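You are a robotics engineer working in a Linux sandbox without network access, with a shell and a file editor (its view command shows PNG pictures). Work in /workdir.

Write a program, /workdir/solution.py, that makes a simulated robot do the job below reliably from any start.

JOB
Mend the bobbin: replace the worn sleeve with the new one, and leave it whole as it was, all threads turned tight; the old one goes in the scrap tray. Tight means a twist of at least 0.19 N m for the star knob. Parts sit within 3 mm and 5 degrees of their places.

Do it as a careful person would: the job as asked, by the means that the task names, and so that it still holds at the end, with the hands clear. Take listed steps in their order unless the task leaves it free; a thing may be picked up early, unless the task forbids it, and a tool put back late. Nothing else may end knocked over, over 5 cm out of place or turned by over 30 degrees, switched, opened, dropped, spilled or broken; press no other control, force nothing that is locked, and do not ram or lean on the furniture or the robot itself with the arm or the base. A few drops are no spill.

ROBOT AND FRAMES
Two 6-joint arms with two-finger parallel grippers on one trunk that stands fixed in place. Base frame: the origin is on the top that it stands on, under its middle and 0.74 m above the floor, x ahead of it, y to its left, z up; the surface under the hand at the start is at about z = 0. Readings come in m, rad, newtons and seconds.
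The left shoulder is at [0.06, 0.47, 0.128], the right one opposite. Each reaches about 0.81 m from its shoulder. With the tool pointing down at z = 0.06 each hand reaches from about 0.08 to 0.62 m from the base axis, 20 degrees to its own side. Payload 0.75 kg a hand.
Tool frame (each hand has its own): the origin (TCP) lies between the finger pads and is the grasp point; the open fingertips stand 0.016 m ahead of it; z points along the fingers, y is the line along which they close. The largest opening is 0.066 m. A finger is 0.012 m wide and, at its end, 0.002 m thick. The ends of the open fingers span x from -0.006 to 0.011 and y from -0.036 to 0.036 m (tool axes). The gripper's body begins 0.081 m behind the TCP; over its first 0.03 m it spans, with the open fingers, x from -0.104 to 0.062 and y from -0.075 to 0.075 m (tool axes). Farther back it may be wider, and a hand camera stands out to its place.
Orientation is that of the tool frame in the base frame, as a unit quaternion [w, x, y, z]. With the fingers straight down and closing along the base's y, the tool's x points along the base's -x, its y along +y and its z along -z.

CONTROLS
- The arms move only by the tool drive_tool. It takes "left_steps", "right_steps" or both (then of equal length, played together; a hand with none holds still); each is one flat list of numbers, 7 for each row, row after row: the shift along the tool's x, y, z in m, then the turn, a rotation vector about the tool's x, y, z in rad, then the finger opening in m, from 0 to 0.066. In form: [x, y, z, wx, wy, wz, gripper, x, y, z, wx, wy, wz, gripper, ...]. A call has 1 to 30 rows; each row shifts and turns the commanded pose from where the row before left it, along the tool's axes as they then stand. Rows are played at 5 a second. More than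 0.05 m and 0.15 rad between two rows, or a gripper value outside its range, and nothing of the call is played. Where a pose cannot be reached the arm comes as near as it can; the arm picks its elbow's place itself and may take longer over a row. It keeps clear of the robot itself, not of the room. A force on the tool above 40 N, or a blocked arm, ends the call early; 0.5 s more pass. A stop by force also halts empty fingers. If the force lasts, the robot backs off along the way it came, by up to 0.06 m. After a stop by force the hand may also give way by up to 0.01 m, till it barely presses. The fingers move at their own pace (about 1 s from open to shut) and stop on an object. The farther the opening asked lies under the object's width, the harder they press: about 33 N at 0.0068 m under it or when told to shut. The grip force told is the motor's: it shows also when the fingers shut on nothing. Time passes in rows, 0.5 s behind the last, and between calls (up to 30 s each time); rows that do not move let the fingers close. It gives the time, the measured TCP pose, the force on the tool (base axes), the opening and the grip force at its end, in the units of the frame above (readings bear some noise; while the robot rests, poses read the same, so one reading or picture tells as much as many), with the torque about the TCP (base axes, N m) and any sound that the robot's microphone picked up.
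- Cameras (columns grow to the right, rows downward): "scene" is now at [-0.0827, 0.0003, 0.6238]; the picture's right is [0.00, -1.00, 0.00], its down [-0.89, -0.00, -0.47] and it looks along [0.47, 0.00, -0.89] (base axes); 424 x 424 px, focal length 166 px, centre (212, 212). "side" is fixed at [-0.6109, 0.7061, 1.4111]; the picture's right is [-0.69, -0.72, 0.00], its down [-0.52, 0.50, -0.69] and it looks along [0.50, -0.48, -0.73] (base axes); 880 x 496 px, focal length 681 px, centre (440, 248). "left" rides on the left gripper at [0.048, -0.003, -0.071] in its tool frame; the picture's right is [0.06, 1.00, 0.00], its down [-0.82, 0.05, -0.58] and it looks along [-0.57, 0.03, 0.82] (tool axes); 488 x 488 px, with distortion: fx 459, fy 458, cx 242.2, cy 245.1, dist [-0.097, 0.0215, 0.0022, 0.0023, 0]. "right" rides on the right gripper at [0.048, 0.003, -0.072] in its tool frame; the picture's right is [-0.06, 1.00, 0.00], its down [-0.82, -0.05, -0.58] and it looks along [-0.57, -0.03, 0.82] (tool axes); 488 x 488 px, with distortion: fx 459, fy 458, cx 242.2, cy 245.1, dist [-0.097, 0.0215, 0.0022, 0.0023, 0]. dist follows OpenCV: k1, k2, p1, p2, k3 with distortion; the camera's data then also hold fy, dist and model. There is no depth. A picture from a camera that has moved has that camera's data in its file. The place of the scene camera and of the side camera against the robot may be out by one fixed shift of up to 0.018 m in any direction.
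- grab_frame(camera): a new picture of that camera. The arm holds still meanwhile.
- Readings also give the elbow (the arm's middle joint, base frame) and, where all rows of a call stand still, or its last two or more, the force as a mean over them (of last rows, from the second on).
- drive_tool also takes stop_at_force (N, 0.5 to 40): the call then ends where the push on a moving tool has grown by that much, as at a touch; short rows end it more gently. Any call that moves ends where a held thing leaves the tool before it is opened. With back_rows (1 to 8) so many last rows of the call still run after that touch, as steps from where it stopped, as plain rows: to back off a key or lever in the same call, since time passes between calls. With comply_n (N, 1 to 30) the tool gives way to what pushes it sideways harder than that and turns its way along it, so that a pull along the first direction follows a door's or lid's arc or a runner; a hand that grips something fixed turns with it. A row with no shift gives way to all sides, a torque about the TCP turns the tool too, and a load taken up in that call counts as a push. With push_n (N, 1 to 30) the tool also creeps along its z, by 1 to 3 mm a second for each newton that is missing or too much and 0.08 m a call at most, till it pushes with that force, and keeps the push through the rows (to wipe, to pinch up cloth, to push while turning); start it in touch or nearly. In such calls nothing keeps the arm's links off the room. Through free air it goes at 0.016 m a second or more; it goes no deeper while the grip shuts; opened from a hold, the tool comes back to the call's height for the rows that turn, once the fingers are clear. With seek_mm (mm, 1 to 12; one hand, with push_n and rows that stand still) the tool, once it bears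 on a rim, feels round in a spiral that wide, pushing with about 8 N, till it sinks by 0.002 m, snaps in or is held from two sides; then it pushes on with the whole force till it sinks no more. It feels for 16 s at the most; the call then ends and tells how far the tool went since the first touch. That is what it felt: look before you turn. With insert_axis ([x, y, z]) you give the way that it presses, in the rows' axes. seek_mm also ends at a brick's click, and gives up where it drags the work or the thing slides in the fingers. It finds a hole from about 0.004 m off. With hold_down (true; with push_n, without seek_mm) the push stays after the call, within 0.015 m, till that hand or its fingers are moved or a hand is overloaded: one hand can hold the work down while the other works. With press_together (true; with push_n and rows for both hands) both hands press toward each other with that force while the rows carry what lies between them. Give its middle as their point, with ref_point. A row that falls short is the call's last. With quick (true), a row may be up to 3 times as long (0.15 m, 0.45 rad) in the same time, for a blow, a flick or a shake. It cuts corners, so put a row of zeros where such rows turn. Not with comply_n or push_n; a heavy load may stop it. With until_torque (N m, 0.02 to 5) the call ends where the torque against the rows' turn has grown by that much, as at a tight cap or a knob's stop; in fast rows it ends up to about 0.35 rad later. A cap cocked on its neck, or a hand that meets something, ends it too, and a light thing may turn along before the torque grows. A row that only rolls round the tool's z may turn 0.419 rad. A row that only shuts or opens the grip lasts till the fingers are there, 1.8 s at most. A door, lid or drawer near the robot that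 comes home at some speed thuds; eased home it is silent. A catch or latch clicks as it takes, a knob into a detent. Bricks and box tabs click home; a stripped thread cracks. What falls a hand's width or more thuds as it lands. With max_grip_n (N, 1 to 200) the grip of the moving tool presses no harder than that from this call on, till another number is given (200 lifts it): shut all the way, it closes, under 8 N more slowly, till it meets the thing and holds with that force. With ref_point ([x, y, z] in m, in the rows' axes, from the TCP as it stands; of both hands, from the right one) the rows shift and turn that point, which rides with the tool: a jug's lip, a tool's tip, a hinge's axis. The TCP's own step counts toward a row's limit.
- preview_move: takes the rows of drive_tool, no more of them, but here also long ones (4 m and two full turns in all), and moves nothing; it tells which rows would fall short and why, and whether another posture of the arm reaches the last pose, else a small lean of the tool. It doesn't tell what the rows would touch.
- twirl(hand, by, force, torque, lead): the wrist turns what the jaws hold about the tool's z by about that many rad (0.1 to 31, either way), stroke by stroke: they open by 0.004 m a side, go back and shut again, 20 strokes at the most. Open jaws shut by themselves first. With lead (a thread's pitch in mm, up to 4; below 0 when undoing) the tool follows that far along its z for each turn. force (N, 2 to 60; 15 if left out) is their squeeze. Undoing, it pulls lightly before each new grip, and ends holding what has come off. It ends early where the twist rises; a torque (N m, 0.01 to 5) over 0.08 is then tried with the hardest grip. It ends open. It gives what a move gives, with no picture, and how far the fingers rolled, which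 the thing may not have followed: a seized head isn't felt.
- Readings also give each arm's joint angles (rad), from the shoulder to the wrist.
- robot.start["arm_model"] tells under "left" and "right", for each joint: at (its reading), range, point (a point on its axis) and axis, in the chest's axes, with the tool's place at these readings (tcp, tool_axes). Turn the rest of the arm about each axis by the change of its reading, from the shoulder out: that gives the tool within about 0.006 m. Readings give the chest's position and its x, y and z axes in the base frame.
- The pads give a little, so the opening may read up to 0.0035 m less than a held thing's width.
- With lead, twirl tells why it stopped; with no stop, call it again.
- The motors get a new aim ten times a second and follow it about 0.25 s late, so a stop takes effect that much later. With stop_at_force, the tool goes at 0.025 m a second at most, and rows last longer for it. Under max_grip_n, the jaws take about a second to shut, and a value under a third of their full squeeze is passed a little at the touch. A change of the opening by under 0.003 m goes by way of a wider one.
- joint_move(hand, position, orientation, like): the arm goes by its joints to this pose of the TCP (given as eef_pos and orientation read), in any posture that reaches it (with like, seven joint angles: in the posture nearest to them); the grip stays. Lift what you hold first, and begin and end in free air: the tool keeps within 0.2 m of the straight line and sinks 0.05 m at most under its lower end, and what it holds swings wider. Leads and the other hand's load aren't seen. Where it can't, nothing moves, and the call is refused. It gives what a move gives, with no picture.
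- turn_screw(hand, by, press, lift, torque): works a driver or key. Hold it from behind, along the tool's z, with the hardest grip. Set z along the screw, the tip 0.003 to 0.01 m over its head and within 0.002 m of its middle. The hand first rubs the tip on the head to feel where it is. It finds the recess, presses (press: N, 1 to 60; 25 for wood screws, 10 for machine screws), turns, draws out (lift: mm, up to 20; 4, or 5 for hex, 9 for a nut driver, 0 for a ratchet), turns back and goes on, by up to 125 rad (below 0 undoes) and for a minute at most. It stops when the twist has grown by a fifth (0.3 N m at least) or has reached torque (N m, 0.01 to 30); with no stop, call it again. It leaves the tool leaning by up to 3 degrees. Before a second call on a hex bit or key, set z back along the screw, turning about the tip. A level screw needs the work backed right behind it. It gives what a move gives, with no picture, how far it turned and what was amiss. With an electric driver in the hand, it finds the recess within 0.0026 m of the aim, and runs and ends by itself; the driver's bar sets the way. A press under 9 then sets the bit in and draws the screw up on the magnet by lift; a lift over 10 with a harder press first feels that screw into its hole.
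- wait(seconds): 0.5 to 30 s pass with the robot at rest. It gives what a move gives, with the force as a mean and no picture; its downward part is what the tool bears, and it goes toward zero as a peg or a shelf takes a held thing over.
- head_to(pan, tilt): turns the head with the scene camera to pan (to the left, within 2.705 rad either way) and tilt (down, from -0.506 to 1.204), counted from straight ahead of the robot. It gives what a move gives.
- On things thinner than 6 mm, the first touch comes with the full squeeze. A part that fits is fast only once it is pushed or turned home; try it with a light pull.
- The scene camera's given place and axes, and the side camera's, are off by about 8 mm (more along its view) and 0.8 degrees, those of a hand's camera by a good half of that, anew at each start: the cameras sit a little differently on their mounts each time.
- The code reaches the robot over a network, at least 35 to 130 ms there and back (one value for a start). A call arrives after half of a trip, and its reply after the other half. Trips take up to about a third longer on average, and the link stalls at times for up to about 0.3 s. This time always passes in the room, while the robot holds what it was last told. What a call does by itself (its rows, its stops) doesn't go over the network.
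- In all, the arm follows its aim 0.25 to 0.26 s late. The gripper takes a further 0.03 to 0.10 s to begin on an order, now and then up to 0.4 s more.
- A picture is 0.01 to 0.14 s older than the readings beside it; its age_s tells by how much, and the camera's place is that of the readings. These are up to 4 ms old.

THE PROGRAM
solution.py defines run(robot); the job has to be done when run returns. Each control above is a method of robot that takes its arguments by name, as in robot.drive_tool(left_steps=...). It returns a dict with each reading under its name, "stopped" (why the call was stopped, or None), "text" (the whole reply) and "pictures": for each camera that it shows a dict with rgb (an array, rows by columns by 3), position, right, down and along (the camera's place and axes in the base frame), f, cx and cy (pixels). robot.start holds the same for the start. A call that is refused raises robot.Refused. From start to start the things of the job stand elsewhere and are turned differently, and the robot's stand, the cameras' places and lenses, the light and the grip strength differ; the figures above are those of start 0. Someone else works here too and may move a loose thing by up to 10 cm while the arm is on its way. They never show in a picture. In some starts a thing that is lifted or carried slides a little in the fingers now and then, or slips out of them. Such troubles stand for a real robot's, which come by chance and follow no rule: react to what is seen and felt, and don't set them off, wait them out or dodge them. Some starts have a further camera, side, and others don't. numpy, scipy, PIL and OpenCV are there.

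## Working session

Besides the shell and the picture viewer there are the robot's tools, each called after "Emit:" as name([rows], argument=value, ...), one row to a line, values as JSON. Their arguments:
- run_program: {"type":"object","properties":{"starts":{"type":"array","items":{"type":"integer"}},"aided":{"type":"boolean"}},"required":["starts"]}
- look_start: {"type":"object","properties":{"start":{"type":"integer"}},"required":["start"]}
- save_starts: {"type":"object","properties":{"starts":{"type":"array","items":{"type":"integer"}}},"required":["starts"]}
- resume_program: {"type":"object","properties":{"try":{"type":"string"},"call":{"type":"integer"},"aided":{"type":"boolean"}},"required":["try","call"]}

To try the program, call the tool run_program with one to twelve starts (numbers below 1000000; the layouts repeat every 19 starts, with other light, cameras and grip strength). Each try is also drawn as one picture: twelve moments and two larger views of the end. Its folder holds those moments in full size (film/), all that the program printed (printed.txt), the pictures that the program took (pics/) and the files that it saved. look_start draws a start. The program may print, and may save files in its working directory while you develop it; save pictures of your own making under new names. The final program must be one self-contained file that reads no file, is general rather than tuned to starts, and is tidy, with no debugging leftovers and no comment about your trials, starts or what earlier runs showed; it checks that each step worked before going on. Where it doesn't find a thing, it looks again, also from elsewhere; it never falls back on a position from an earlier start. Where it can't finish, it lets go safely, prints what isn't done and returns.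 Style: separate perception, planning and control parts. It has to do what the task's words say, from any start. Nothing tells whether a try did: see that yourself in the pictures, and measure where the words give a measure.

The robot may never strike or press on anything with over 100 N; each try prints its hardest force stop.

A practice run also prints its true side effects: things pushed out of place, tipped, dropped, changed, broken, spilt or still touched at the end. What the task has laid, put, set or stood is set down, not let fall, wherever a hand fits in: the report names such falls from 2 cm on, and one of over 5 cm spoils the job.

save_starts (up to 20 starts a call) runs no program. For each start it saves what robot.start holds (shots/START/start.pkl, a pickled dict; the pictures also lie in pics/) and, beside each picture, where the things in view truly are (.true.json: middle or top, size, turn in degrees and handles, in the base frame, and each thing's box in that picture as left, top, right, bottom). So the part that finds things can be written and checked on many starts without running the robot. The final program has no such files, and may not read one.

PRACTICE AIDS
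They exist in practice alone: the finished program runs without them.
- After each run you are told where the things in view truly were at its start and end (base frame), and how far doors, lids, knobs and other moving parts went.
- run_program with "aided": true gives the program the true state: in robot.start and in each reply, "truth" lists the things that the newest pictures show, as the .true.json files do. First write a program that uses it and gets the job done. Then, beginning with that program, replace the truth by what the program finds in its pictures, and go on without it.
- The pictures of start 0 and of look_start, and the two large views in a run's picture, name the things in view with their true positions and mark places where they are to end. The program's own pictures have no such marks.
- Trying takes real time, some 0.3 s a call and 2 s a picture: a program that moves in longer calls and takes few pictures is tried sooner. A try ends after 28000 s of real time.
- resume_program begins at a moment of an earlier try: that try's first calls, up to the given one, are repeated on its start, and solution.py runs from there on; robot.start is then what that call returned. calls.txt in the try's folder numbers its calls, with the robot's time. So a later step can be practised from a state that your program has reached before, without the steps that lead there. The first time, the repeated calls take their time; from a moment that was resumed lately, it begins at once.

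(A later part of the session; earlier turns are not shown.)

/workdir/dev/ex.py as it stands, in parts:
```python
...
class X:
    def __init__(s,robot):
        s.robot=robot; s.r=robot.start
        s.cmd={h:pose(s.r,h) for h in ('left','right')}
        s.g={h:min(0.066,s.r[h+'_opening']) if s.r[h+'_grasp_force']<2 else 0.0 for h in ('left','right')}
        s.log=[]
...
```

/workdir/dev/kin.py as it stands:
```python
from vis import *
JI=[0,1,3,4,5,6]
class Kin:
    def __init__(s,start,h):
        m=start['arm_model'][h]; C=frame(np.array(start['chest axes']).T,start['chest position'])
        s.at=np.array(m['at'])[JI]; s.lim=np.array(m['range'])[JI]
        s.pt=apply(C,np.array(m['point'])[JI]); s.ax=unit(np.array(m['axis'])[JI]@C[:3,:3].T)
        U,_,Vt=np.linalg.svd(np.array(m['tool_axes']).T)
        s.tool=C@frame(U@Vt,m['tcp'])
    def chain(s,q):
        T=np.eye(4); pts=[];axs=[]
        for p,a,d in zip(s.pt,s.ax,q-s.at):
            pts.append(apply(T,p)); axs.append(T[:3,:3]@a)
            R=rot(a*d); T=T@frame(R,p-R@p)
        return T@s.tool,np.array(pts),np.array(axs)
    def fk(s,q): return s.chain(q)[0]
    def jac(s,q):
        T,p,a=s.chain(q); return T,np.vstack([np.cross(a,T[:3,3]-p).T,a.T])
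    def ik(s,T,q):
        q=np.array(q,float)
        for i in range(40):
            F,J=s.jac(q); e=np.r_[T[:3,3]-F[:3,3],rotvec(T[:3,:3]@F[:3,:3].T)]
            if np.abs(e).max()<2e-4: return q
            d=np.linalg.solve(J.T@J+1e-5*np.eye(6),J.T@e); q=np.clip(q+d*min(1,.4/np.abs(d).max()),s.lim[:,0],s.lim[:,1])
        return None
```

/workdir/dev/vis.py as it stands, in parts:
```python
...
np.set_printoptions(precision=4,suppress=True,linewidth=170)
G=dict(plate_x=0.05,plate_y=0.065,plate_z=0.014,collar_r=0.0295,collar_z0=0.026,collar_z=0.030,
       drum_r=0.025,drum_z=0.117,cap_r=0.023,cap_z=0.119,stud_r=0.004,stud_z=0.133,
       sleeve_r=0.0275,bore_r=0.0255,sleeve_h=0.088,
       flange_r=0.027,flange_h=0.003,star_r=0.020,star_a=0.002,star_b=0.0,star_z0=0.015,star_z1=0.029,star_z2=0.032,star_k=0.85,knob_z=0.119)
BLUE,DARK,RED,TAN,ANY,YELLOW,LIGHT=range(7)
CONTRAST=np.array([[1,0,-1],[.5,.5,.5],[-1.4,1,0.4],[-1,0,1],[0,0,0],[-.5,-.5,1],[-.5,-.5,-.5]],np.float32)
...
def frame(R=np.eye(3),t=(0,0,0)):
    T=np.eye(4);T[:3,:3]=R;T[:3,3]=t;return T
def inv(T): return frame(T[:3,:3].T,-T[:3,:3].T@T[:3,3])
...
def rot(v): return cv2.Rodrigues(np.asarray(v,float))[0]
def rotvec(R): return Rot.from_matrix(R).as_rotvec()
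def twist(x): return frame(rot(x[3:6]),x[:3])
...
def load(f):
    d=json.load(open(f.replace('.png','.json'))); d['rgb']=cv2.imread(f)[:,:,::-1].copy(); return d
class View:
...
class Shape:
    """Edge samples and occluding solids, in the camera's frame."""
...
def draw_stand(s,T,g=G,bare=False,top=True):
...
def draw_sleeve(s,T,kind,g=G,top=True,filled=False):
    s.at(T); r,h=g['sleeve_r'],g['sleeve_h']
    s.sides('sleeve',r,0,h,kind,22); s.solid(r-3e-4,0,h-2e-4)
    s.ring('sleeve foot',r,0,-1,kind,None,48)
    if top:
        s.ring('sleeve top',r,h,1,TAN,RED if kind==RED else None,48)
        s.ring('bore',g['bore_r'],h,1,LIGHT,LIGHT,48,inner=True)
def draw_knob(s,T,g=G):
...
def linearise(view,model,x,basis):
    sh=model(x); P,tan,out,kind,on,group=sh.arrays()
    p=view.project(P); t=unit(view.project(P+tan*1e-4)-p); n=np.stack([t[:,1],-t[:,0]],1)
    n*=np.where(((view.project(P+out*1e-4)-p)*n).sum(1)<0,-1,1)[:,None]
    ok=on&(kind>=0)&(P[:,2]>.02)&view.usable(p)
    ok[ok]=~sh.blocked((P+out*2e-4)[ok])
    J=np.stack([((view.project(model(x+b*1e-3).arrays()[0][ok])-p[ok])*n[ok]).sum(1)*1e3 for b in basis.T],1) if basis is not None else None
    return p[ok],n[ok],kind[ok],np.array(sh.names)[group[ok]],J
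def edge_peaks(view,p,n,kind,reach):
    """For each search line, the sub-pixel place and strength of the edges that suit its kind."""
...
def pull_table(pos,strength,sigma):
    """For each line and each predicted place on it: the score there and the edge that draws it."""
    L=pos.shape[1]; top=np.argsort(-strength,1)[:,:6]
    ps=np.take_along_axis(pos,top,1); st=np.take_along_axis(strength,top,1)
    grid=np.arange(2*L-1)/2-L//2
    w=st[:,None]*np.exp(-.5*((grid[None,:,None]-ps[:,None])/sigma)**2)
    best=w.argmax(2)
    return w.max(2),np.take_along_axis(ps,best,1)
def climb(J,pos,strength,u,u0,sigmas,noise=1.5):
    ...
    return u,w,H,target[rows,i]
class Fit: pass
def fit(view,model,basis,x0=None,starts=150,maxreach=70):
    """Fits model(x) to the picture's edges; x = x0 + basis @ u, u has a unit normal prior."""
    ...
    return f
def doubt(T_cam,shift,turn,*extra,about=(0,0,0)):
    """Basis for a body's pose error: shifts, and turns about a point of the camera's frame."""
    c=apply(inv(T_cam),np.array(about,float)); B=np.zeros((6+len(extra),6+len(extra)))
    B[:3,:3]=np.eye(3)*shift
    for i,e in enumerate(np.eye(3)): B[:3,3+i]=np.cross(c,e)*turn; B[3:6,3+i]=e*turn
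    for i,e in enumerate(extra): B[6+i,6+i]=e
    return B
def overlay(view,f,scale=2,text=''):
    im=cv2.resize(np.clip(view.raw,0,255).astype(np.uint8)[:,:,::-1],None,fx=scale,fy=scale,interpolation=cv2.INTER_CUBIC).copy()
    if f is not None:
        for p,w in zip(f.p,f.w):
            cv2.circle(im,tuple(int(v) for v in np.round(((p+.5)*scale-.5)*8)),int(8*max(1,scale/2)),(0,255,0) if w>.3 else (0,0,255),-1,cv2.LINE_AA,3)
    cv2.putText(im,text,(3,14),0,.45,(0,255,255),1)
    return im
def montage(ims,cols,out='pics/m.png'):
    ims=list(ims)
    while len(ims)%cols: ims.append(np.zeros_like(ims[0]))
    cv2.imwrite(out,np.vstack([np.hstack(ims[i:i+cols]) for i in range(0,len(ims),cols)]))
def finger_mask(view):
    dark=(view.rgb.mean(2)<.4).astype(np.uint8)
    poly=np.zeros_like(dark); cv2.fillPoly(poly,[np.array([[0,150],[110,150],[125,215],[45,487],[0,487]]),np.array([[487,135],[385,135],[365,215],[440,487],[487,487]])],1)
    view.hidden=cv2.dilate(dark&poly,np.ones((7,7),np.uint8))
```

Emit:
run_program(starts=[0,16,11], aided=true)

```text
start 0: the program ran to its end; ended at 214 s after 200 calls; force stops 0; side effects: none; picture: runs/006_start0/film.png
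truly, at the start (base frame, m): new sleeve middle [0.248, -0.271, 0.044], turned -35.0 degrees; star knob middle [0.215, -0.03, 0.135], turned -90.0 degrees; worn sleeve middle [0.215, -0.03, 0.074], turned -90.0 degrees; drum scrap top [0.215, 0.2, 0.004], turned -87.0 degrees; bobbin stand middle [0.215, -0.03, 0.067], turned -90.0 degrees; scrap tray middle [0.215, 0.2, 0.018], turned -87.0 degrees; leaflet middle [0.548, -0.406, 0.133], turned -87.0 degrees
truly, at the end (base frame, m): new sleeve middle [0.248, -0.271, 0.044], turned -35.0 degrees; star knob middle [0.215, -0.03, 0.135], turned -90.0 degrees; worn sleeve middle [0.215, -0.03, 0.074], turned -90.0 degrees; drum scrap top [0.215, 0.2, 0.004], turned -87.0 degrees; scrap tray middle [0.215, 0.2, 0.018], turned -87.0 degrees; bobbin stand middle [0.215, -0.03, 0.067], turned -90.0 degrees; leaflet middle [0.548, -0.406, 0.133], turned -87.0 degrees
 0.1937] err mm [-1.5 -0.1  5.5] rot [-0.4 -0.6  0.4] F [0.5, -2.0, 3.6] T [0.16, 0.11, 0.04] op 0.0599 0.2 None
 left t 195.2 cmd [0.1814 0.0595 0.1937] err mm [-1.1  0.1  5.5] rot [-0.4 -0.7  0.4] F [-0.3, 1.6, -1.9] T [-0.16, 0.03, -0.03] op 0.0658 0.1 None
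[1.292, 0.229, 0.0, 1.368, -0.01, 1.536, 0.105] [1.2836 0.2371 1.3747 0.     1.5306 0.0903]
 left t 196.1 cmd [0.1814 0.0595 0.2   ] err mm [-1.9  2.1 -0.4] rot [ 0.2 -0.5 -0. ] F [-2.3, 8.3, -4.1] T [-0.22, -0.13, 0.0] op 0.0658 0.0 None
 left t 198.7 cmd [0.284  0.0244 0.2026] err mm [-1.2  1.7  1.6] rot [-0.2 -0.4  0.3] F [-6.1, 13.8, -6.6] T [-0.19, -0.09, 0.01] op 0.0658 0.2 None
 left t 199.5 cmd [0.284  0.0244 0.2026] err mm [-1.1  1.5  1.7] rot [-0.2 -0.4  0.3] F [-6.1, 13.0, -5.6] T [-0.14, -0.14, 0.02] op 0.0658 0.2 None
[1.108, 0.513, 0.0, 0.911, -0.005, 1.712, -1.276] [ 1.1053  0.5255  0.8962 -0.0008  1.72   -1.2829]
 left t 201.4 cmd [0.2233 0.0514 0.2014] err mm [ 1.6 -1.3 -5.9] rot [ 0.7 -0.1 -0.1] F [4.7, -13.3, 3.7] T [0.12, 0.14, 0.02] op 0.0658 0.0 None
 left t 202.6 cmd [0.2233 0.0514 0.2014] err mm [ 1.6 -0.8 -6.1] rot [ 0.7 -0.2  0.2] F [4.8, -14.3, 3.2] T [0.18, -0.02, -0.03] op 0.0448 0.0 None
[1.22, 0.379, 0.0, 1.161, -0.052, 1.681, -0.611] [ 1.2198  0.3655  1.1605 -0.047   1.6825 -0.6123]
 left t 204.9 cmd [0.1701 0.0578 0.2158] err mm [ 1.2 -1.4 -4.6] rot [ 0.8 -0.2 -0. ] F [4.1, -12.6, 3.5] T [0.21, -0.02, -0.02] op 0.0448 0.1 None
 left t 206.1 cmd [0.1701 0.0578 0.2158] err mm [ 0.9 -1.2 -4.4] rot [ 0.8 -0.3 -0. ] F [3.6, -12.8, 3.8] T [0.21, 0.07, -0.01] op 0.0658 0.1 None
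[1.311, 0.244, 0.0, 1.304, -0.007, 1.604, 0.335] [1.3101 0.2315 1.3092 0.0002 1.6016 0.3336]
 left t 208.4 cmd [0.2514 0.0624 0.2   ] err mm [-0.1  0.1 -0.6] rot [ 0.4 -0.3  0. ] F [3.2, -6.2, 2.8] T [0.25, 0.02, 0.0] op 0.0658 0.1 None
 left t 209.4 cmd [0.2514 0.0624 0.164 ] err mm [-0.4 -0.2  7.6] rot [-0.3 -0.7 -0.2] F [0.8, -1.4, 3.9] T [0.21, 0.0, -0.03] op 0.0658 0.1 None
 left t 210.2 cmd [0.2514 0.0624 0.164 ] err mm [-0.4 -0.1  7.1] rot [-0.3 -0.7 -0.2] F [-0.1, -0.7, 3.5] T [0.24, 0.05, -0.01] op 0.0658 0.0 None
[1.07, 0.209, 0.0, 1.506, 0.15, 1.267, -0.824] [ 1.0654  0.2194  1.5147  0.1584  1.2596 -0.8268]
 left t 211.5 cmd [0.2514 0.0624 0.204 ] err mm [-2.1  1.4 -5.9] rot [ 0.7  0.2 -0.2] F [-1.7, 3.7, -4.8] T [-0.24, -0.03, 0.03] op 0.0658 0.0 None
 left t 213.9 cmd [0.22 0.22 0.3 ] err mm [-1.  -3.3 -1.3] rot [-0.2  0.1 -0.2] F [3.3, -6.3, 3.3] T [-0.2, -0.1, -0.03] op 0.0658 0.0 None

start 16: the program ran to its end; ended at 226 s after 200 calls; force stops 0; side effects: none; picture: runs/006_start16/film.png
truly, at the start (base frame, m): new sleeve middle [0.209, -0.24, 0.044], turned -27.0 degrees; star knob middle [0.215, -0.03, 0.135], turned -90.0 degrees; worn sleeve middle [0.215, -0.03, 0.074], turned -90.0 degrees; drum scrap top [0.215, 0.2, 0.004], turned -87.0 degrees; bobbin stand middle [0.215, -0.03, 0.067], turned -90.0 degrees; scrap tray middle [0.215, 0.2, 0.018], turned -87.0 degrees; leaflet middle [0.519, -0.373, 0.133], turned -75.0 degrees
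truly, at the end (base frame, m): new sleeve middle [0.209, -0.24, 0.044], turned -27.0 degrees; star knob middle [0.215, -0.03, 0.135], turned -90.0 degrees; worn sleeve middle [0.215, -0.03, 0.074], turned -90.0 degrees; drum scrap top [0.215, 0.2, 0.004], turned -87.0 degrees; scrap tray middle [0.215, 0.2, 0.018], turned -87.0 degrees; bobbin stand middle [0.215, -0.03, 0.067], turned -90.0 degrees; leaflet middle [0.519, -0.373, 0.133], turned -75.0 degrees
814 0.0595 0.1937] err mm [-2.1  0.1  6.5] rot [-0.5 -0.3  0.1] F [-0.3, -1.9, 4.2] T [0.18, 0.09, 0.02] op 0.0601 0.0 None
 left t 205.8 cmd [0.1814 0.0595 0.1937] err mm [-1.3  0.4  6.7] rot [-0.5 -0.5 -0. ] F [-0.7, 2.4, -1.9] T [-0.18, 0.01, 0.01] op 0.0659 0.1 None
[1.29, 0.227, 0.0, 1.367, -0.007, 1.538, 0.096] [1.2833 0.2368 1.3746 0.0001 1.531  0.0901]
 left t 206.8 cmd [0.1814 0.0595 0.2   ] err mm [-2.2  2.4  0.7] rot [ 0.1 -0.2 -0. ] F [-2.2, 9.5, -4.7] T [-0.15, -0.1, 0.0] op 0.0659 0.1 None
 left t 209.4 cmd [0.284  0.0244 0.2026] err mm [-1.7  2.   2.5] rot [-0.1 -0.3  0.4] F [-6.4, 12.3, -5.7] T [-0.12, -0.13, 0.04] op 0.0659 0.0 None
 left t 210.3 cmd [0.284  0.0244 0.2026] err mm [-1.5  1.7  2.8] rot [-0.2 -0.4  0.2] F [-6.5, 11.7, -5.1] T [-0.1, -0.16, 0.01] op 0.0659 0.1 None
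[1.108, 0.513, 0.0, 0.909, -0.005, 1.716, -1.274] [ 1.1048  0.5253  0.8961 -0.0007  1.7205 -1.2833]
 left t 212.1 cmd [0.2233 0.0514 0.2014] err mm [ 1.8 -3.  -4.7] rot [ 0.6  0.2 -0.1] F [5.4, -14.4, 4.1] T [0.15, 0.14, -0.02] op 0.0659 0.2 None
 left t 213.3 cmd [0.2233 0.0514 0.2014] err mm [ 1.4 -1.6 -5. ] rot [ 0.9 -0.   0. ] F [-0.1, -0.5, -3.0] T [-0.19, -0.07, 0.0] op 0.045 0.1 None
[1.22, 0.384, 0.0, 1.148, -0.052, 1.689, -0.616] [ 1.2194  0.3652  1.1605 -0.0469  1.6828 -0.6127]
 left t 215.7 cmd [0.1701 0.0578 0.2158] err mm [ 1.2 -1.5 -4.2] rot [ 0.8 -0.3 -0. ] F [3.4, -13.2, 4.9] T [0.2, -0.04, 0.0] op 0.045 0.1 None
 left t 217.6 cmd [0.1701 0.0578 0.2158] err mm [ 1.8 -1.1 -4.1] rot [ 0.8 -0.4 -0. ] F [-1.7, 4.8, -3.3] T [-0.22, -0.01, -0.05] op 0.0659 0.0 None
[1.311, 0.246, 0.0, 1.302, -0.01, 1.606, 0.333] [1.3097 0.2314 1.3091 0.0003 1.602  0.3334]
 left t 220.0 cmd [0.2514 0.0624 0.2   ] err mm [0.5 0.9 1.9] rot [ 0.1 -0.5  0.1] F [1.1, -1.7, 2.7] T [0.23, 0.01, -0.05] op 0.0659 0.0 None
 left t 221.0 cmd [0.2514 0.0624 0.164 ] err mm [0.5 0.5 6.3] rot [-0.4 -0.6  0. ] F [0.4, -0.9, 4.1] T [0.17, 0.01, 0.0] op 0.0659 0.0 None
 left t 221.8 cmd [0.2514 0.0624 0.164 ] err mm [0.5 0.6 5.8] rot [-0.4 -0.5  0.1] F [1.3, -2.4, 3.7] T [0.23, 0.04, -0.01] op 0.0659 0.1 None
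[1.066, 0.208, 0.0, 1.511, 0.152, 1.264, -0.824] [ 1.0648  0.2192  1.5146  0.1585  1.2601 -0.8273]
 left t 223.0 cmd [0.2514 0.0624 0.204 ] err mm [-0.4  1.1 -3.5] rot [ 0.6  0.1 -0. ] F [-1.6, 4.5, -4.2] T [-0.16, -0.06, 0.01] op 0.0659 0.1 None
 left t 225.5 cmd [0.22 0.22 0.3 ] err mm [ 0.  -2.2  0.7] rot [-0.1  0.  -0.2] F [2.5, -4.2, 2.0] T [-0.12, -0.09, -0.02] op 0.0659 0.2 None

start 11: the program ran to its end; ended at 211 s after 195 calls; force stops 0; side effects: none; picture: runs/006_start11/film.png
truly, at the start (base frame, m): new sleeve middle [0.254, -0.41, 0.044], turned 130.0 degrees; star knob middle [0.265, -0.08, 0.135], turned -90.0 degrees; worn sleeve middle [0.265, -0.08, 0.074], turned -90.0 degrees; drum scrap top [0.265, 0.15, 0.004], turned -87.0 degrees; leaflet middle [0.546, -0.404, 0.133], turned -84.0 degrees; bobbin stand middle [0.265, -0.08, 0.067], turned -90.0 degrees; leaflet middle [0.509, 0.83, 0.133], turned -90.0 degrees
truly, at the end (base frame, m): new sleeve middle [0.254, -0.41, 0.044], turned 130.0 degrees; star knob middle [0.265, -0.08, 0.135], turned -90.0 degrees; worn sleeve middle [0.265, -0.08, 0.074], turned -90.0 degrees; drum scrap top [0.265, 0.15, 0.004], turned -87.0 degrees; scrap tray middle [0.265, 0.15, 0.018], turned -87.0 degrees; leaflet middle [0.546, -0.404, 0.133], turned -84.0 degrees; bobbin stand middle [0.265, -0.08, 0.067], turned -90.0 degrees
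 [ 2.5 -0.3 -0.5] F [-0.1, 1.0, -5.0] T [-0.16, -0.09, 0.0] op 0.0532 0.2 None
 left t 195.8 cmd [ 0.1828 -0.0237  0.2199] err mm [  0.1  -0.3 -18.6] rot [ 2.5 -0.6 -0. ] F [0.1, 1.1, -4.4] T [-0.2, 0.03, -0.08] op 0.0661 0.0 None
[1.333, 0.627, 0.0, 0.728, -0.019, 1.827, 0.62] [1.3271 0.6018 0.7063 0.0005 1.8342 0.6186]
 left t 198.1 cmd [0.2532 0.0126 0.2   ] err mm [  2.1  -2.9 -14.5] rot [ 2.1 -0.   0.2] F [6.3, -16.4, 4.8] T [0.22, 0.0, 0.03] op 0.0661 0.0 None
 left t 198.9 cmd [0.2532 0.0126 0.1874] err mm [  2.1  -2.8 -14.6] rot [ 2.1 -0.   0.1] F [6.4, -16.1, 3.8] T [0.18, -0.03, 0.0] op 0.0661 0.1 None
 left t 199.7 cmd [0.2532 0.0126 0.1874] err mm [  2.   -2.6 -14.6] rot [ 2.1 -0.   0.1] F [6.1, -16.2, 2.6] T [0.2, -0.03, 0.04] op 0.0661 0.0 None
[1.176, 0.546, 0.0, 0.96, -0.016, 1.669, -0.428] [ 1.1712  0.5067  0.9786 -0.0003  1.6572 -0.4316]
 left t 200.6 cmd [0.2532 0.0126 0.2   ] err mm [  1.2  -1.1 -18.2] rot [2.4 0.  0.1] F [0.0, -0.1, -4.5] T [-0.1, -0.15, 0.02] op 0.0661 0.1 None
 left t 201.6 cmd [0.2433 0.0195 0.2213] err mm [  0.9  -1.4 -19. ] rot [ 2.4  0.  -0.1] F [0.2, -0.6, -4.4] T [-0.16, -0.05, 0.01] op 0.0661 0.0 None
 left t 202.5 cmd [0.2433 0.0195 0.2213] err mm [  0.9  -0.8 -17.7] rot [ 2.4  0.  -0. ] F [-0.8, 1.1, -4.1] T [-0.19, -0.04, -0.05] op 0.0469 0.0 None
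[1.19, 0.511, 0.0, 0.918, -0.016, 1.752, -0.354] [ 1.1844  0.4801  0.9086 -0.0003  1.7538 -0.3565]
 left t 203.4 cmd [0.2682 0.014  0.2086] err mm [-0.4  2.4 -6.8] rot [ 1.4 -0.4  0.3] F [-4.3, 11.4, -3.5] T [0.13, 0.15, 0.0] op 0.0469 0.1 None
 left t 204.4 cmd [0.2682 0.014  0.2086] err mm [-0.   1.5 -7.4] rot [ 1.3 -0.5 -0. ] F [-3.1, 9.6, -4.0] T [0.06, 0.13, -0.02] op 0.0659 0.1 None
[1.148, 0.548, 0.0, 0.862, -0.017, 1.749, -0.468] [ 1.1424  0.544   0.8444 -0.0003  1.754  -0.4682]
 left t 206.5 cmd [ 0.2171 -0.0176  0.2007] err mm [ 1.7  1.7 -5.5] rot [ 1.2 -0.8 -0.4] F [-4.1, 14.9, -5.0] T [-0.15, -0.14, -0.02] op 0.0659 0.2 None
 left t 207.3 cmd [ 0.2171 -0.0176  0.2007] err mm [ 1.8  1.5 -5.1] rot [ 1.2 -0.7 -0.3] F [-4.6, 15.2, -4.9] T [-0.1, -0.11, -0.03] op 0.0659 0.0 None
[1.262, 0.604, 0.0, 0.787, -0.017, 1.768, 0.421] [1.2592 0.5969 0.7807 0.0004 1.7649 0.4275]
 left t 208.4 cmd [ 0.2171 -0.0176  0.2407] err mm [ 1.9  0.9 -6.1] rot [ 1.1 -0.6 -0. ] F [-4.8, 13.8, -6.8] T [-0.07, -0.04, 0.01] op 0.0659 0.0 None
 left t 210.8 cmd [0.22 0.22 0.3 ] err mm [ 0.6 -1.  -4.6] rot [ 0.7 -0.6 -0.1] F [3.6, -6.4, 3.8] T [-0.14, -0.2, 0.02] op 0.0659 0.0 None
```

```bash
cd /workdir; cat >> dev/ex.py <<'EOF'
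import builtins
_logf=None
def quiet():
    global _logf
    _logf=open('log.txt','w')
    def p(*a,**k): _print(*a,**k,file=_logf,flush=True)
    builtins.print=p
_print=builtins.print
EOF
cat > dev/cal1.py <<'EOF'
import sys,time,pickle,os; sys.path.insert(0,'dev')
from vis import *
G.update(star_z0=0.018)
if os.path.exists('dev/G.json'): G.update(json.load(open('dev/G.json')))
data=[]
for run in ('006_start0','006_start16','006_start11'):
    st=pickle.load(open(f'runs/{run}/start.pkl','rb')); S=[t for t in st['truth'] if t['name']=='worn sleeve'][0]['centre']
    for e in pickle.load(open(f'runs/{run}/log.pkl','rb')):
        v=View(e['pic']); finger_mask(v); v.raw=v.raw.astype(np.uint8) if 0 else v.raw
        if e['r'][e['cam']+'_opening']<0.06: v.hidden=cv2.dilate((v.rgb.mean(2)<.4).astype(np.uint8)*(np.abs(np.arange(488)-244)>60)*(np.arange(488)>140)[:,None].astype(np.uint8),np.ones((7,7),np.uint8))
        data.append(dict(run=run,e=e,v=v,W=frame(t=(S[0],S[1],0))))
names=['plate_z','collar_r','sleeve_r','flange_r','flange_h','star_r','star_a','star_b','star_z0','star_z1','star_z2','star_k','knob_z']
def mk(T0,g0):
    def model(x):
        g=dict(g0)
        for i,n in enumerate(names[:len(x)-7]): g[n]=g0[n]+x[7+i]
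        s=Shape(); T=T0@twist(x)
        draw_stand(s,T,g,top=False); draw_sleeve(s,T@frame(t=(0,0,g['collar_z'])),TAN,g,top=False)
        draw_knob(s,T@frame(rot([0,0,x[6]]),(0,0,g['knob_z'])),g)
        return s
    return model
for it in range(4):
    H=np.zeros((len(names),)*2); b=np.zeros(len(names)); sup=[]
    for d in data:
        v=d['v']; T0=inv(v.pose)@d['W']
        m=mk(T0,G); r=fit(v,m,doubt(T0,0.005,0.04,0.02,about=(0,-0.01,0.08)))
        d['fit']=r; d['T']=T0@twist(r.x); sup.append(r.support)
        if r.support<0.45 or d['e']['r'][d['e']['cam']+'_opening']<0.06: continue
        B=np.diag([1e-3]*3+[1e-2]*4+[1e-3 if n!='star_k' else 0.03 for n in names])
        p,n,kind,nm,J=linearise(v,m,np.r_[r.x,np.zeros(len(names))],B)
        pos,st=edge_peaks(v,p,n,kind,6); sc,tg=pull_table(pos,st,[3,2,1.2,1][it]); w=sc[:,12]; res=tg[:,12]
        A=J.T@(J*w[:,None]); g=J.T@(w*res); A[6,6]+=100
        Ai=np.linalg.inv(A[:7,:7]+1e-3*np.eye(7)); H+=A[7:,7:]-A[7:,:7]@Ai@A[:7,7:]; b+=g[7:]-A[7:,:7]@Ai@g[:7]
    dx=np.linalg.solve(H+np.eye(len(names)),b)*np.diag(B)[7:]
    for n,e in zip(names,dx): G[n]+=float(e)
    print(np.percentile(sup,[0,5,25,50,75]),{n:round(G[n]*1e3,2) for n in names})
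json.dump(G,open('dev/G.json','w'))
pickle.dump([dict(run=d['run'],cam=d['e']['cam'],r=d['e']['r'],cmd=d['e']['cmd'],pose=d['v'].pose,W=d['W'],T=d['T'],sup=d['fit'].support,cov=d['fit'].cov) for d in data],open('dev/cal1.pkl','wb'))
o=np.argsort(sup)
montage([overlay(data[i]['v'],data[i]['fit'],1,'%d %.2f'%(i,sup[i])) for i in list(o[:8])+list(o[60:64])],4)
EOF
time python3 dev/cal1.py
```

```text
[0.0914 0.1788 0.6271 0.6661 0.7   ] {'plate_z': 13.65, 'collar_r': 28.81, 'sleeve_r': 27.01, 'flange_r': 26.44, 'flange_h': 2.65, 'star_r': 19.38, 'star_a': 1.77, 'star_b': 0.01, 'star_z0': 17.33, 'star_z1': 28.62, 'star_z2': 31.07, 'star_k': 868.65, 'knob_z': 119.8}
[0.0816 0.1895 0.6746 0.7233 0.7478] {'plate_z': 14.09, 'collar_r': 28.79, 'sleeve_r': 27.02, 'flange_r': 26.43, 'flange_h': 2.8, 'star_r': 19.4, 'star_a': 1.75, 'star_b': 0.03, 'star_z0': 17.34, 'star_z1': 28.63, 'star_z2': 31.24, 'star_k': 857.9, 'knob_z': 120.08}
[0.0967 0.1889 0.682  0.724  0.7506] {'plate_z': 14.24, 'collar_r': 28.8, 'sleeve_r': 27.03, 'flange_r': 26.44, 'flange_h': 2.95, 'star_r': 19.42, 'star_a': 1.75, 'star_b': 0.03, 'star_z0': 17.49, 'star_z1': 28.75, 'star_z2': 31.45, 'star_k': 851.73, 'knob_z': 120.0}
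[0.0913 0.1892 0.681  0.7264 0.7517] {'plate_z': 14.28, 'collar_r': 28.8, 'sleeve_r': 27.03, 'flange_r': 26.45, 'flange_h': 3.06, 'star_r': 19.44, 'star_a': 1.75, 'star_b': 0.03, 'star_z0': 17.6, 'star_z1': 28.85, 'star_z2': 31.59, 'star_k': 849.77, 'knob_z': 119.89}
real	1m2.039s
user	1m56.512s
sys	0m1.281s
```

View /workdir/pics/m.png

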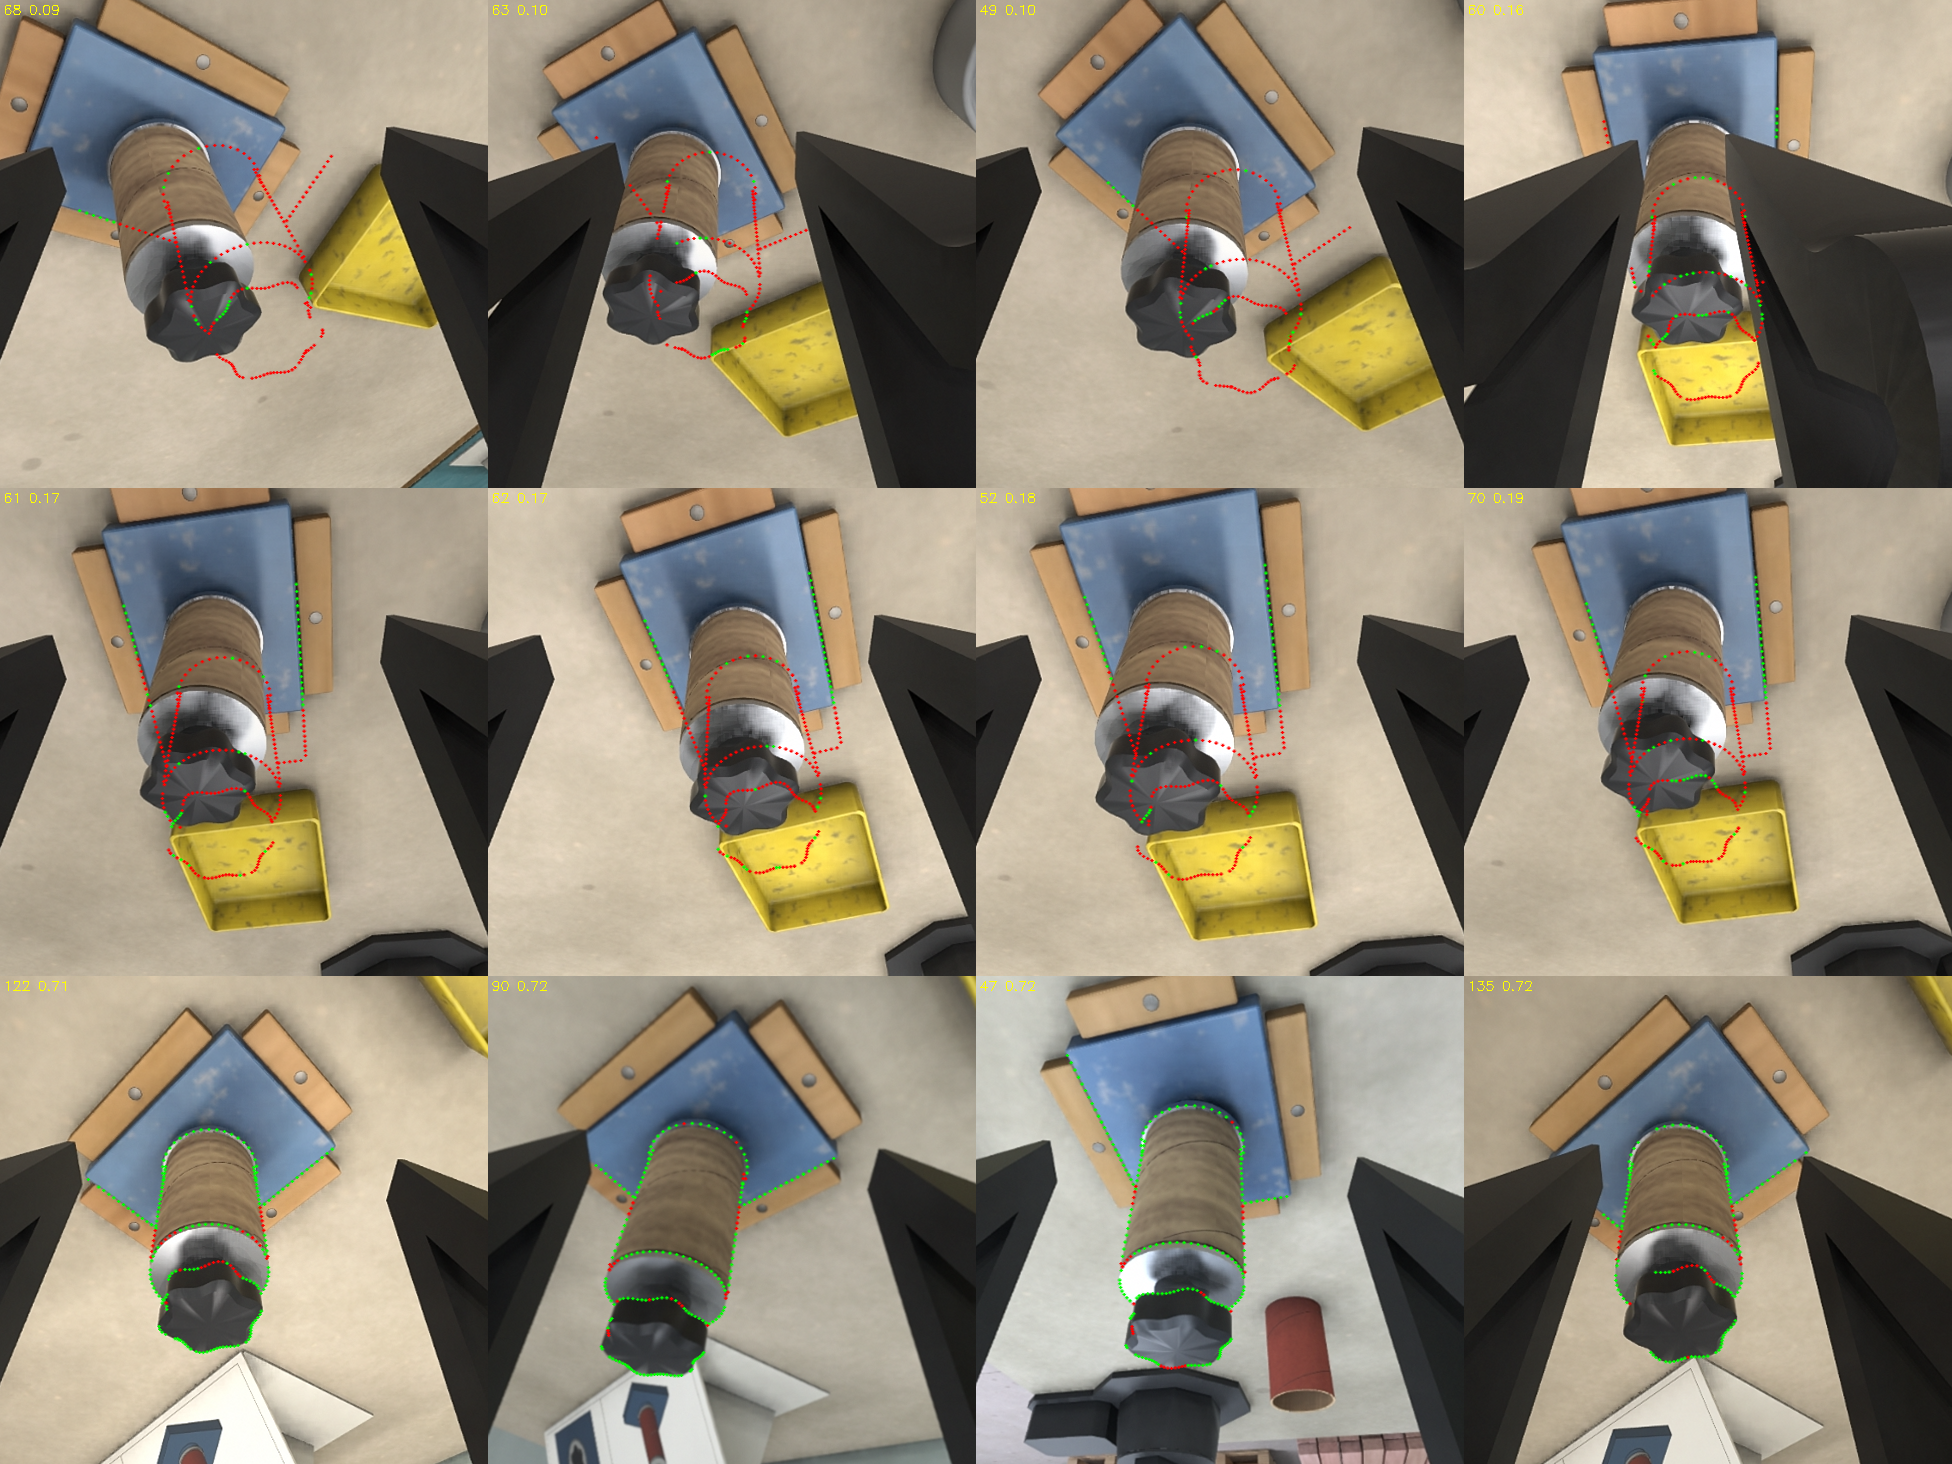

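```bash
cd /workdir; python3 - <<'EOF'
s=open('dev/vis.py').read()
a=s.index('class Fit: pass'); b=s.index('def doubt(')
new='''def best_shifts(view,p,n,kind,span,count=3,step=3):
    """The picture shifts under which the outline best matches the blurred picture."""
    k=int(span/step)+1
    soft=cv2.GaussianBlur(view.rgb,(0,0),3)[::step,::step]
    level=soft.mean(2,keepdims=True)+.25; seen=(view.hidden[::step,::step]==0)[...,None]
    grad=[np.pad(np.gradient(soft,axis=a)/level*seen,((k,k),(k,k),(0,0)))@CONTRAST.T for a in (1,0)]
    score=np.zeros((2*k+1,2*k+1))
    for (x,y),(nx,ny),c in zip(np.round(p/step).astype(int),n,kind):
        x,y=min(x,soft.shape[1]-1),min(y,soft.shape[0]-1)
        r=nx*grad[0][y:y+2*k+1,x:x+2*k+1,c]+ny*grad[1][y:y+2*k+1,x:x+2*k+1,c]
        score+=r*np.where(r>0,r,-.3*r)/(r*r+.05**2)
    out=[]
    for _ in range(count):
        y,x=np.unravel_index(score.argmax(),score.shape); out.append(np.array([x-k,y-k])*step)
        score[max(0,y-5):y+6,max(0,x-5):x+6]=-1e9
    return out
class Fit: pass
def refine(view,model,basis,x0,u,wide):
    K=len(u); rng=np.random.default_rng(0)
    for stage in range(4):
        p,n,kind,names,J=linearise(view,model,x0+basis@u,basis)
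        if len(p)<25: return None
        reach=int(np.clip(2.5*wide,8,24)) if stage==0 else 8 if stage==1 else 5
        pos,strength=edge_peaks(view,p,n,kind,reach)
        cand=np.zeros((1,K))
        if stage<2:
            C=np.linalg.cholesky(np.linalg.inv(J.T@J/len(J)/(reach/5)**2+np.eye(K)))
            cand=np.vstack([cand,rng.normal(size=(60,K))@C.T])
        sig=([reach/6,1.5],[1.5,1.],[1.],[.8])[stage]
        du,w,H,tg=climb(J,pos,strength,cand,u,sig)
        merit=w.sum(1)-1.0*((u+du)**2).sum(1); b=np.argmax(merit); u=u+du[b]
    f=Fit(); f.x=x0+basis@u; f.u=u; f.w=w[b]; f.p=p; f.n=n; f.names=names; f.res=tg[b]-J@du[b]; f.J=J; f.merit=merit[b]
    f.cov=basis@np.linalg.inv(H[b])@basis.T; f.support=f.w.mean(); f.count=f.w.sum()
    f.rms=np.sqrt((f.w*f.res**2).sum()/max(f.w.sum(),1e-9))
    return f
def fit(view,model,basis,x0=None,enough=.62):
    """Fits model(x) to the picture's edges; x = x0 + basis @ u, u has a unit normal prior."""
    K=basis.shape[1]; x0=np.zeros(len(basis)) if x0 is None else x0
    p,n,kind,names,J=linearise(view,model,x0,basis)
    if len(p)<25: return None
    wide=np.percentile(np.linalg.norm(J,axis=1),80)
    shifts=best_shifts(view,p,n,kind,min(3.5*wide,150)) if wide>4 else []
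    best=None
    for shift in shifts+[np.zeros(2)]:
        u=np.linalg.solve(J.T@J/len(J)/4+np.eye(K),J.T@(n@shift)/len(J)/4)
        f=refine(view,model,basis,x0,u,wide)
        if f and (best is None or f.merit>best.merit): best=f
        if best and best.support>enough: break
    return best
'''
open('dev/vis.py','w').write(s[:a]+new+s[b:])
s=open('dev/cal1.py').read()
s=s.replace("names=['plate_z','collar_r','sleeve_r','flange_r','flange_h','star_r','star_a','star_b','star_z0','star_z1','star_z2','star_k','knob_z']","G.update(sleeve_r=0.0275,knob_z=0.119,star_b=0)\nnames=['plate_x','plate_y','plate_z','collar_r','collar_z','flange_r','flange_h','star_r','star_a','star_z0','star_z1','star_z2','star_k']")
s=s.replace("doubt(T0,0.005,0.04,0.02","doubt(T0,0.006,0.05,0.02")
open('dev/cal1.py','w').write(s)
EOF
export OMP_NUM_THREADS=1 OPENBLAS_NUM_THREADS=1; time python3 dev/cal1.py
cat > dev/cal2.py <<'EOF'
import sys,pickle; sys.path.insert(0,'dev')
from kin import *
from scipy.optimize import least_squares
D=pickle.load(open('dev/cal1.pkl','rb'))
def quat(q): return Rot.from_quat([q[1],q[2],q[3],q[0]]).as_matrix()
for run in ('006_start0','006_start16','006_start11'):
    st=pickle.load(open(f'runs/{run}/start.pkl','rb'))
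    for h in ('right','left'):
        K=Kin(st,h); ds=[d for d in D if d['run']==run and d['cam']==h and d['sup']>0.55]
        E=[];FK=[]
        for d in ds:
            C=d['W']@inv(d['T']); tool=frame(quat(d['r'][h+'_orientation']),d['r'][h+'_eef_pos']); q=np.array(d['r'][h+'_joint angles'])[JI]
            M=inv(tool)@d['pose']; Tt=C@inv(M)
            E.append(np.r_[(Tt[:3,3]-tool[:3,3])*1e3,np.degrees(rotvec(Tt[:3,:3]@tool[:3,:3].T))])
            F=K.fk(q); FK.append(np.r_[(F[:3,3]-tool[:3,3])*1e3,np.degrees(rotvec(F[:3,:3]@tool[:3,:3].T))])
            d.update(C=C,tool=tool,q=q,M=M)
        E=np.array(E);FK=np.array(FK)
        print(run,h,len(ds),'err mean',E.mean(0).round(1),'sd',E.std(0).round(1),'| fk-read',FK.mean(0).round(1),FK.std(0).round(1))
        def res(x):
            o=[]
            for d in ds:
                F=K.fk(d['q']+x[:6])@inv(K.fk(d['q']))@d['tool']
                Tt=d['C']@inv(d['M']@twist(x[6:12]))
                o.append(np.r_[(Tt[:3,3]-F[:3,3])*1e3,np.degrees(rotvec(Tt[:3,:3]@F[:3,:3].T))*3])
            return np.r_[np.ravel(o),x[:6]/0.05,x[6:9]/0.003,x[9:12]/0.008]
        s=least_squares(res,np.zeros(12)); r=s.fun[:-12].reshape(-1,6)
        print('    dq',np.degrees(s.x[:6]).round(2),'mount',(s.x[6:9]*1e3).round(1),np.degrees(s.x[9:]).round(2),'res',(r.std(0)/[1,1,1,3,3,3]).round(2))
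EOF
python3 dev/cal2.py
```

```text
[0.5145 0.5894 0.6338 0.6623 0.6862] {'plate_x': 50.79, 'plate_y': 66.01, 'plate_z': 11.35, 'collar_r': 29.2, 'collar_z': 27.56, 'flange_r': 26.86, 'flange_h': 2.74, 'star_r': 19.71, 'star_a': 1.77, 'star_z0': 17.48, 'star_z1': 28.98, 'star_z2': 31.54, 'star_k': 863.2}
[0.5293 0.6217 0.6994 0.7257 0.7516] {'plate_x': 50.89, 'plate_y': 66.15, 'plate_z': 11.07, 'collar_r': 29.27, 'collar_z': 27.23, 'flange_r': 26.89, 'flange_h': 2.88, 'star_r': 19.74, 'star_a': 1.77, 'star_z0': 17.65, 'star_z1': 29.12, 'star_z2': 31.75, 'star_k': 859.96}
[0.529  0.6246 0.7044 0.7318 0.7579] {'plate_x': 50.88, 'plate_y': 66.15, 'plate_z': 11.33, 'collar_r': 29.29, 'collar_z': 27.41, 'flange_r': 26.9, 'flange_h': 3.05, 'star_r': 19.76, 'star_a': 1.78, 'star_z0': 17.85, 'star_z1': 29.3, 'star_z2': 31.98, 'star_k': 856.73}
[0.5377 0.626  0.7088 0.7384 0.7631] {'plate_x': 50.87, 'plate_y': 66.13, 'plate_z': 11.5, 'collar_r': 29.29, 'collar_z': 27.52, 'flange_r': 26.91, 'flange_h': 3.13, 'star_r': 19.76, 'star_a': 1.78, 'star_z0': 17.94, 'star_z1': 29.42, 'star_z2': 32.08, 'star_k': 857.43}
006_start0 right 24 err mean [-1.9 -3.7  3.6  1.   1.6  1.8] sd [2.1 1.2 0.5 0.2 0.6 0.4] | fk-read [ 0.1  0.1  0.   0.   0.  -0. ] [0.3 0.2 0.3 0.1 0.1 0.1]
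    dq [-0.85 -0.51  0.57  2.13 -0.34 -2.82] mount [ 0.3 -0.7 -4.2] [ 0.17 -0.05 -0.13] res [0.36 0.31 0.5  0.15 0.06 0.13]
006_start0 left 24 err mean [ 1.5  7.3  4.6  0.1  1.2 -0.3] sd [3.  1.9 0.9 0.6 0.3 0.4] | fk-read [ 0.1  0.   0.1 -0.   0.  -0. ] [0.3 0.2 0.3 0.1 0.  0.1]
    dq [-0.82 -0.2  -0.35  1.69  1.04 -1.09] mount [ 1.9 -3.4 -4.1] [0.24 0.53 0.37] res [0.46 0.81 0.44 0.2  0.13 0.28]
006_start16 right 23 err mean [-11.   13.8  -1.    3.1  -0.4  -0. ] sd [2.5 3.5 2.1 0.4 0.5 0.9] | fk-read [ 0.  -0.2 -0.1 -0.  -0.  -0. ] [0.3 0.2 0.3 0.1 0.1 0.1]
    dq [ 0.97 -0.79  0.86  1.02 -3.39  0.85] mount [6.2 1.7 4.3] [ 0.32 -0.01 -0.11] res [0.81 1.7  1.12 0.3  0.24 0.77]
006_start16 left 24 err mean [ 0.   1.8  1.2  0.3 -0.   1. ] sd [1.1 0.8 0.4 0.3 0.3 0.2] | fk-read [-0.1 -0.2  0.   0.  -0.  -0. ] [0.2 0.2 0.3 0.1 0.1 0.1]
    dq [ 0.11 -0.03 -0.53 -0.35  0.53  1.09] mount [ 0.4 -2.1  0.2] [ 0.32 -0.23 -0.2 ] res [0.2  0.38 0.35 0.21 0.12 0.14]
006_start11 right 24 err mean [ 3.1 -6.   1.5 -1.6  1.  -0.2] sd [1.1 0.9 0.6 0.3 0.4 0.4] | fk-read [-0.1 -0.   0.1  0.  -0.  -0. ] [0.3 0.2 0.3 0.1 0.  0.1]
    dq [-0.64  0.58 -0.32  0.01  1.47 -0.51] mount [-2.6  1.9 -3.5] [0.32 0.16 0.16] res [0.56 0.46 0.55 0.14 0.18 0.35]
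006_start11 left 24 err mean [-1.6 -2.1 -4.7  1.  -2.4  0.3] sd [1.5 0.8 1.3 0.2 0.3 0.2] | fk-read [ 0.1 -0.1 -0.1  0.  -0.  -0. ] [0.3 0.2 0.4 0.1 0.  0.1]
    dq [ 1.26  0.61 -0.38 -2.5  -0.7   1.24] mount [ 0.1 -2.4 -0.4] [0.78 0.13 0.06] res [0.23 0.26 0.46 0.14 0.06 0.16]
real	0m55.311s
user	0m54.670s
sys	0m0.871s
```

```bash
cd /workdir; cat > dev/t2.py <<'EOF'
import sys,pickle; sys.path.insert(0,'dev')
from vis import *
L=pickle.load(open('runs/006_start0/log.pkl','rb'))
print([ (i,e['r'][e['cam']+'_opening']) for i,e in enumerate(L) if i%3==0])
o=[]
for i in (1,0,3,9):
    v=View(L[i]['pic']); im=(255*np.clip(v.raw/255,0,1)**0.55).astype(np.uint8)[:,:,::-1]
    o.append(cv2.resize(im[100:488],None,fx=1.6,fy=1.6,interpolation=cv2.INTER_CUBIC))
montage(o,2)
EOF
python3 dev/t2.py; tail -3 runs/005_start0/calls.txt
```

```text
[(0, 0.05), (3, 0.059), (6, 0.0276), (9, 0.051), (12, 0.0174), (15, 0.0358), (18, 0.0287), (21, 0.0131), (24, 0.0225), (27, 0.0242), (30, 0.0269), (33, 0.0619), (36, 0.056), (39, 0.0348), (42, 0.0599), (45, 0.0448)]
95 149.1 s grab_frame
96 150.9 s drive_tool
97 151.0 s grab_frame
```

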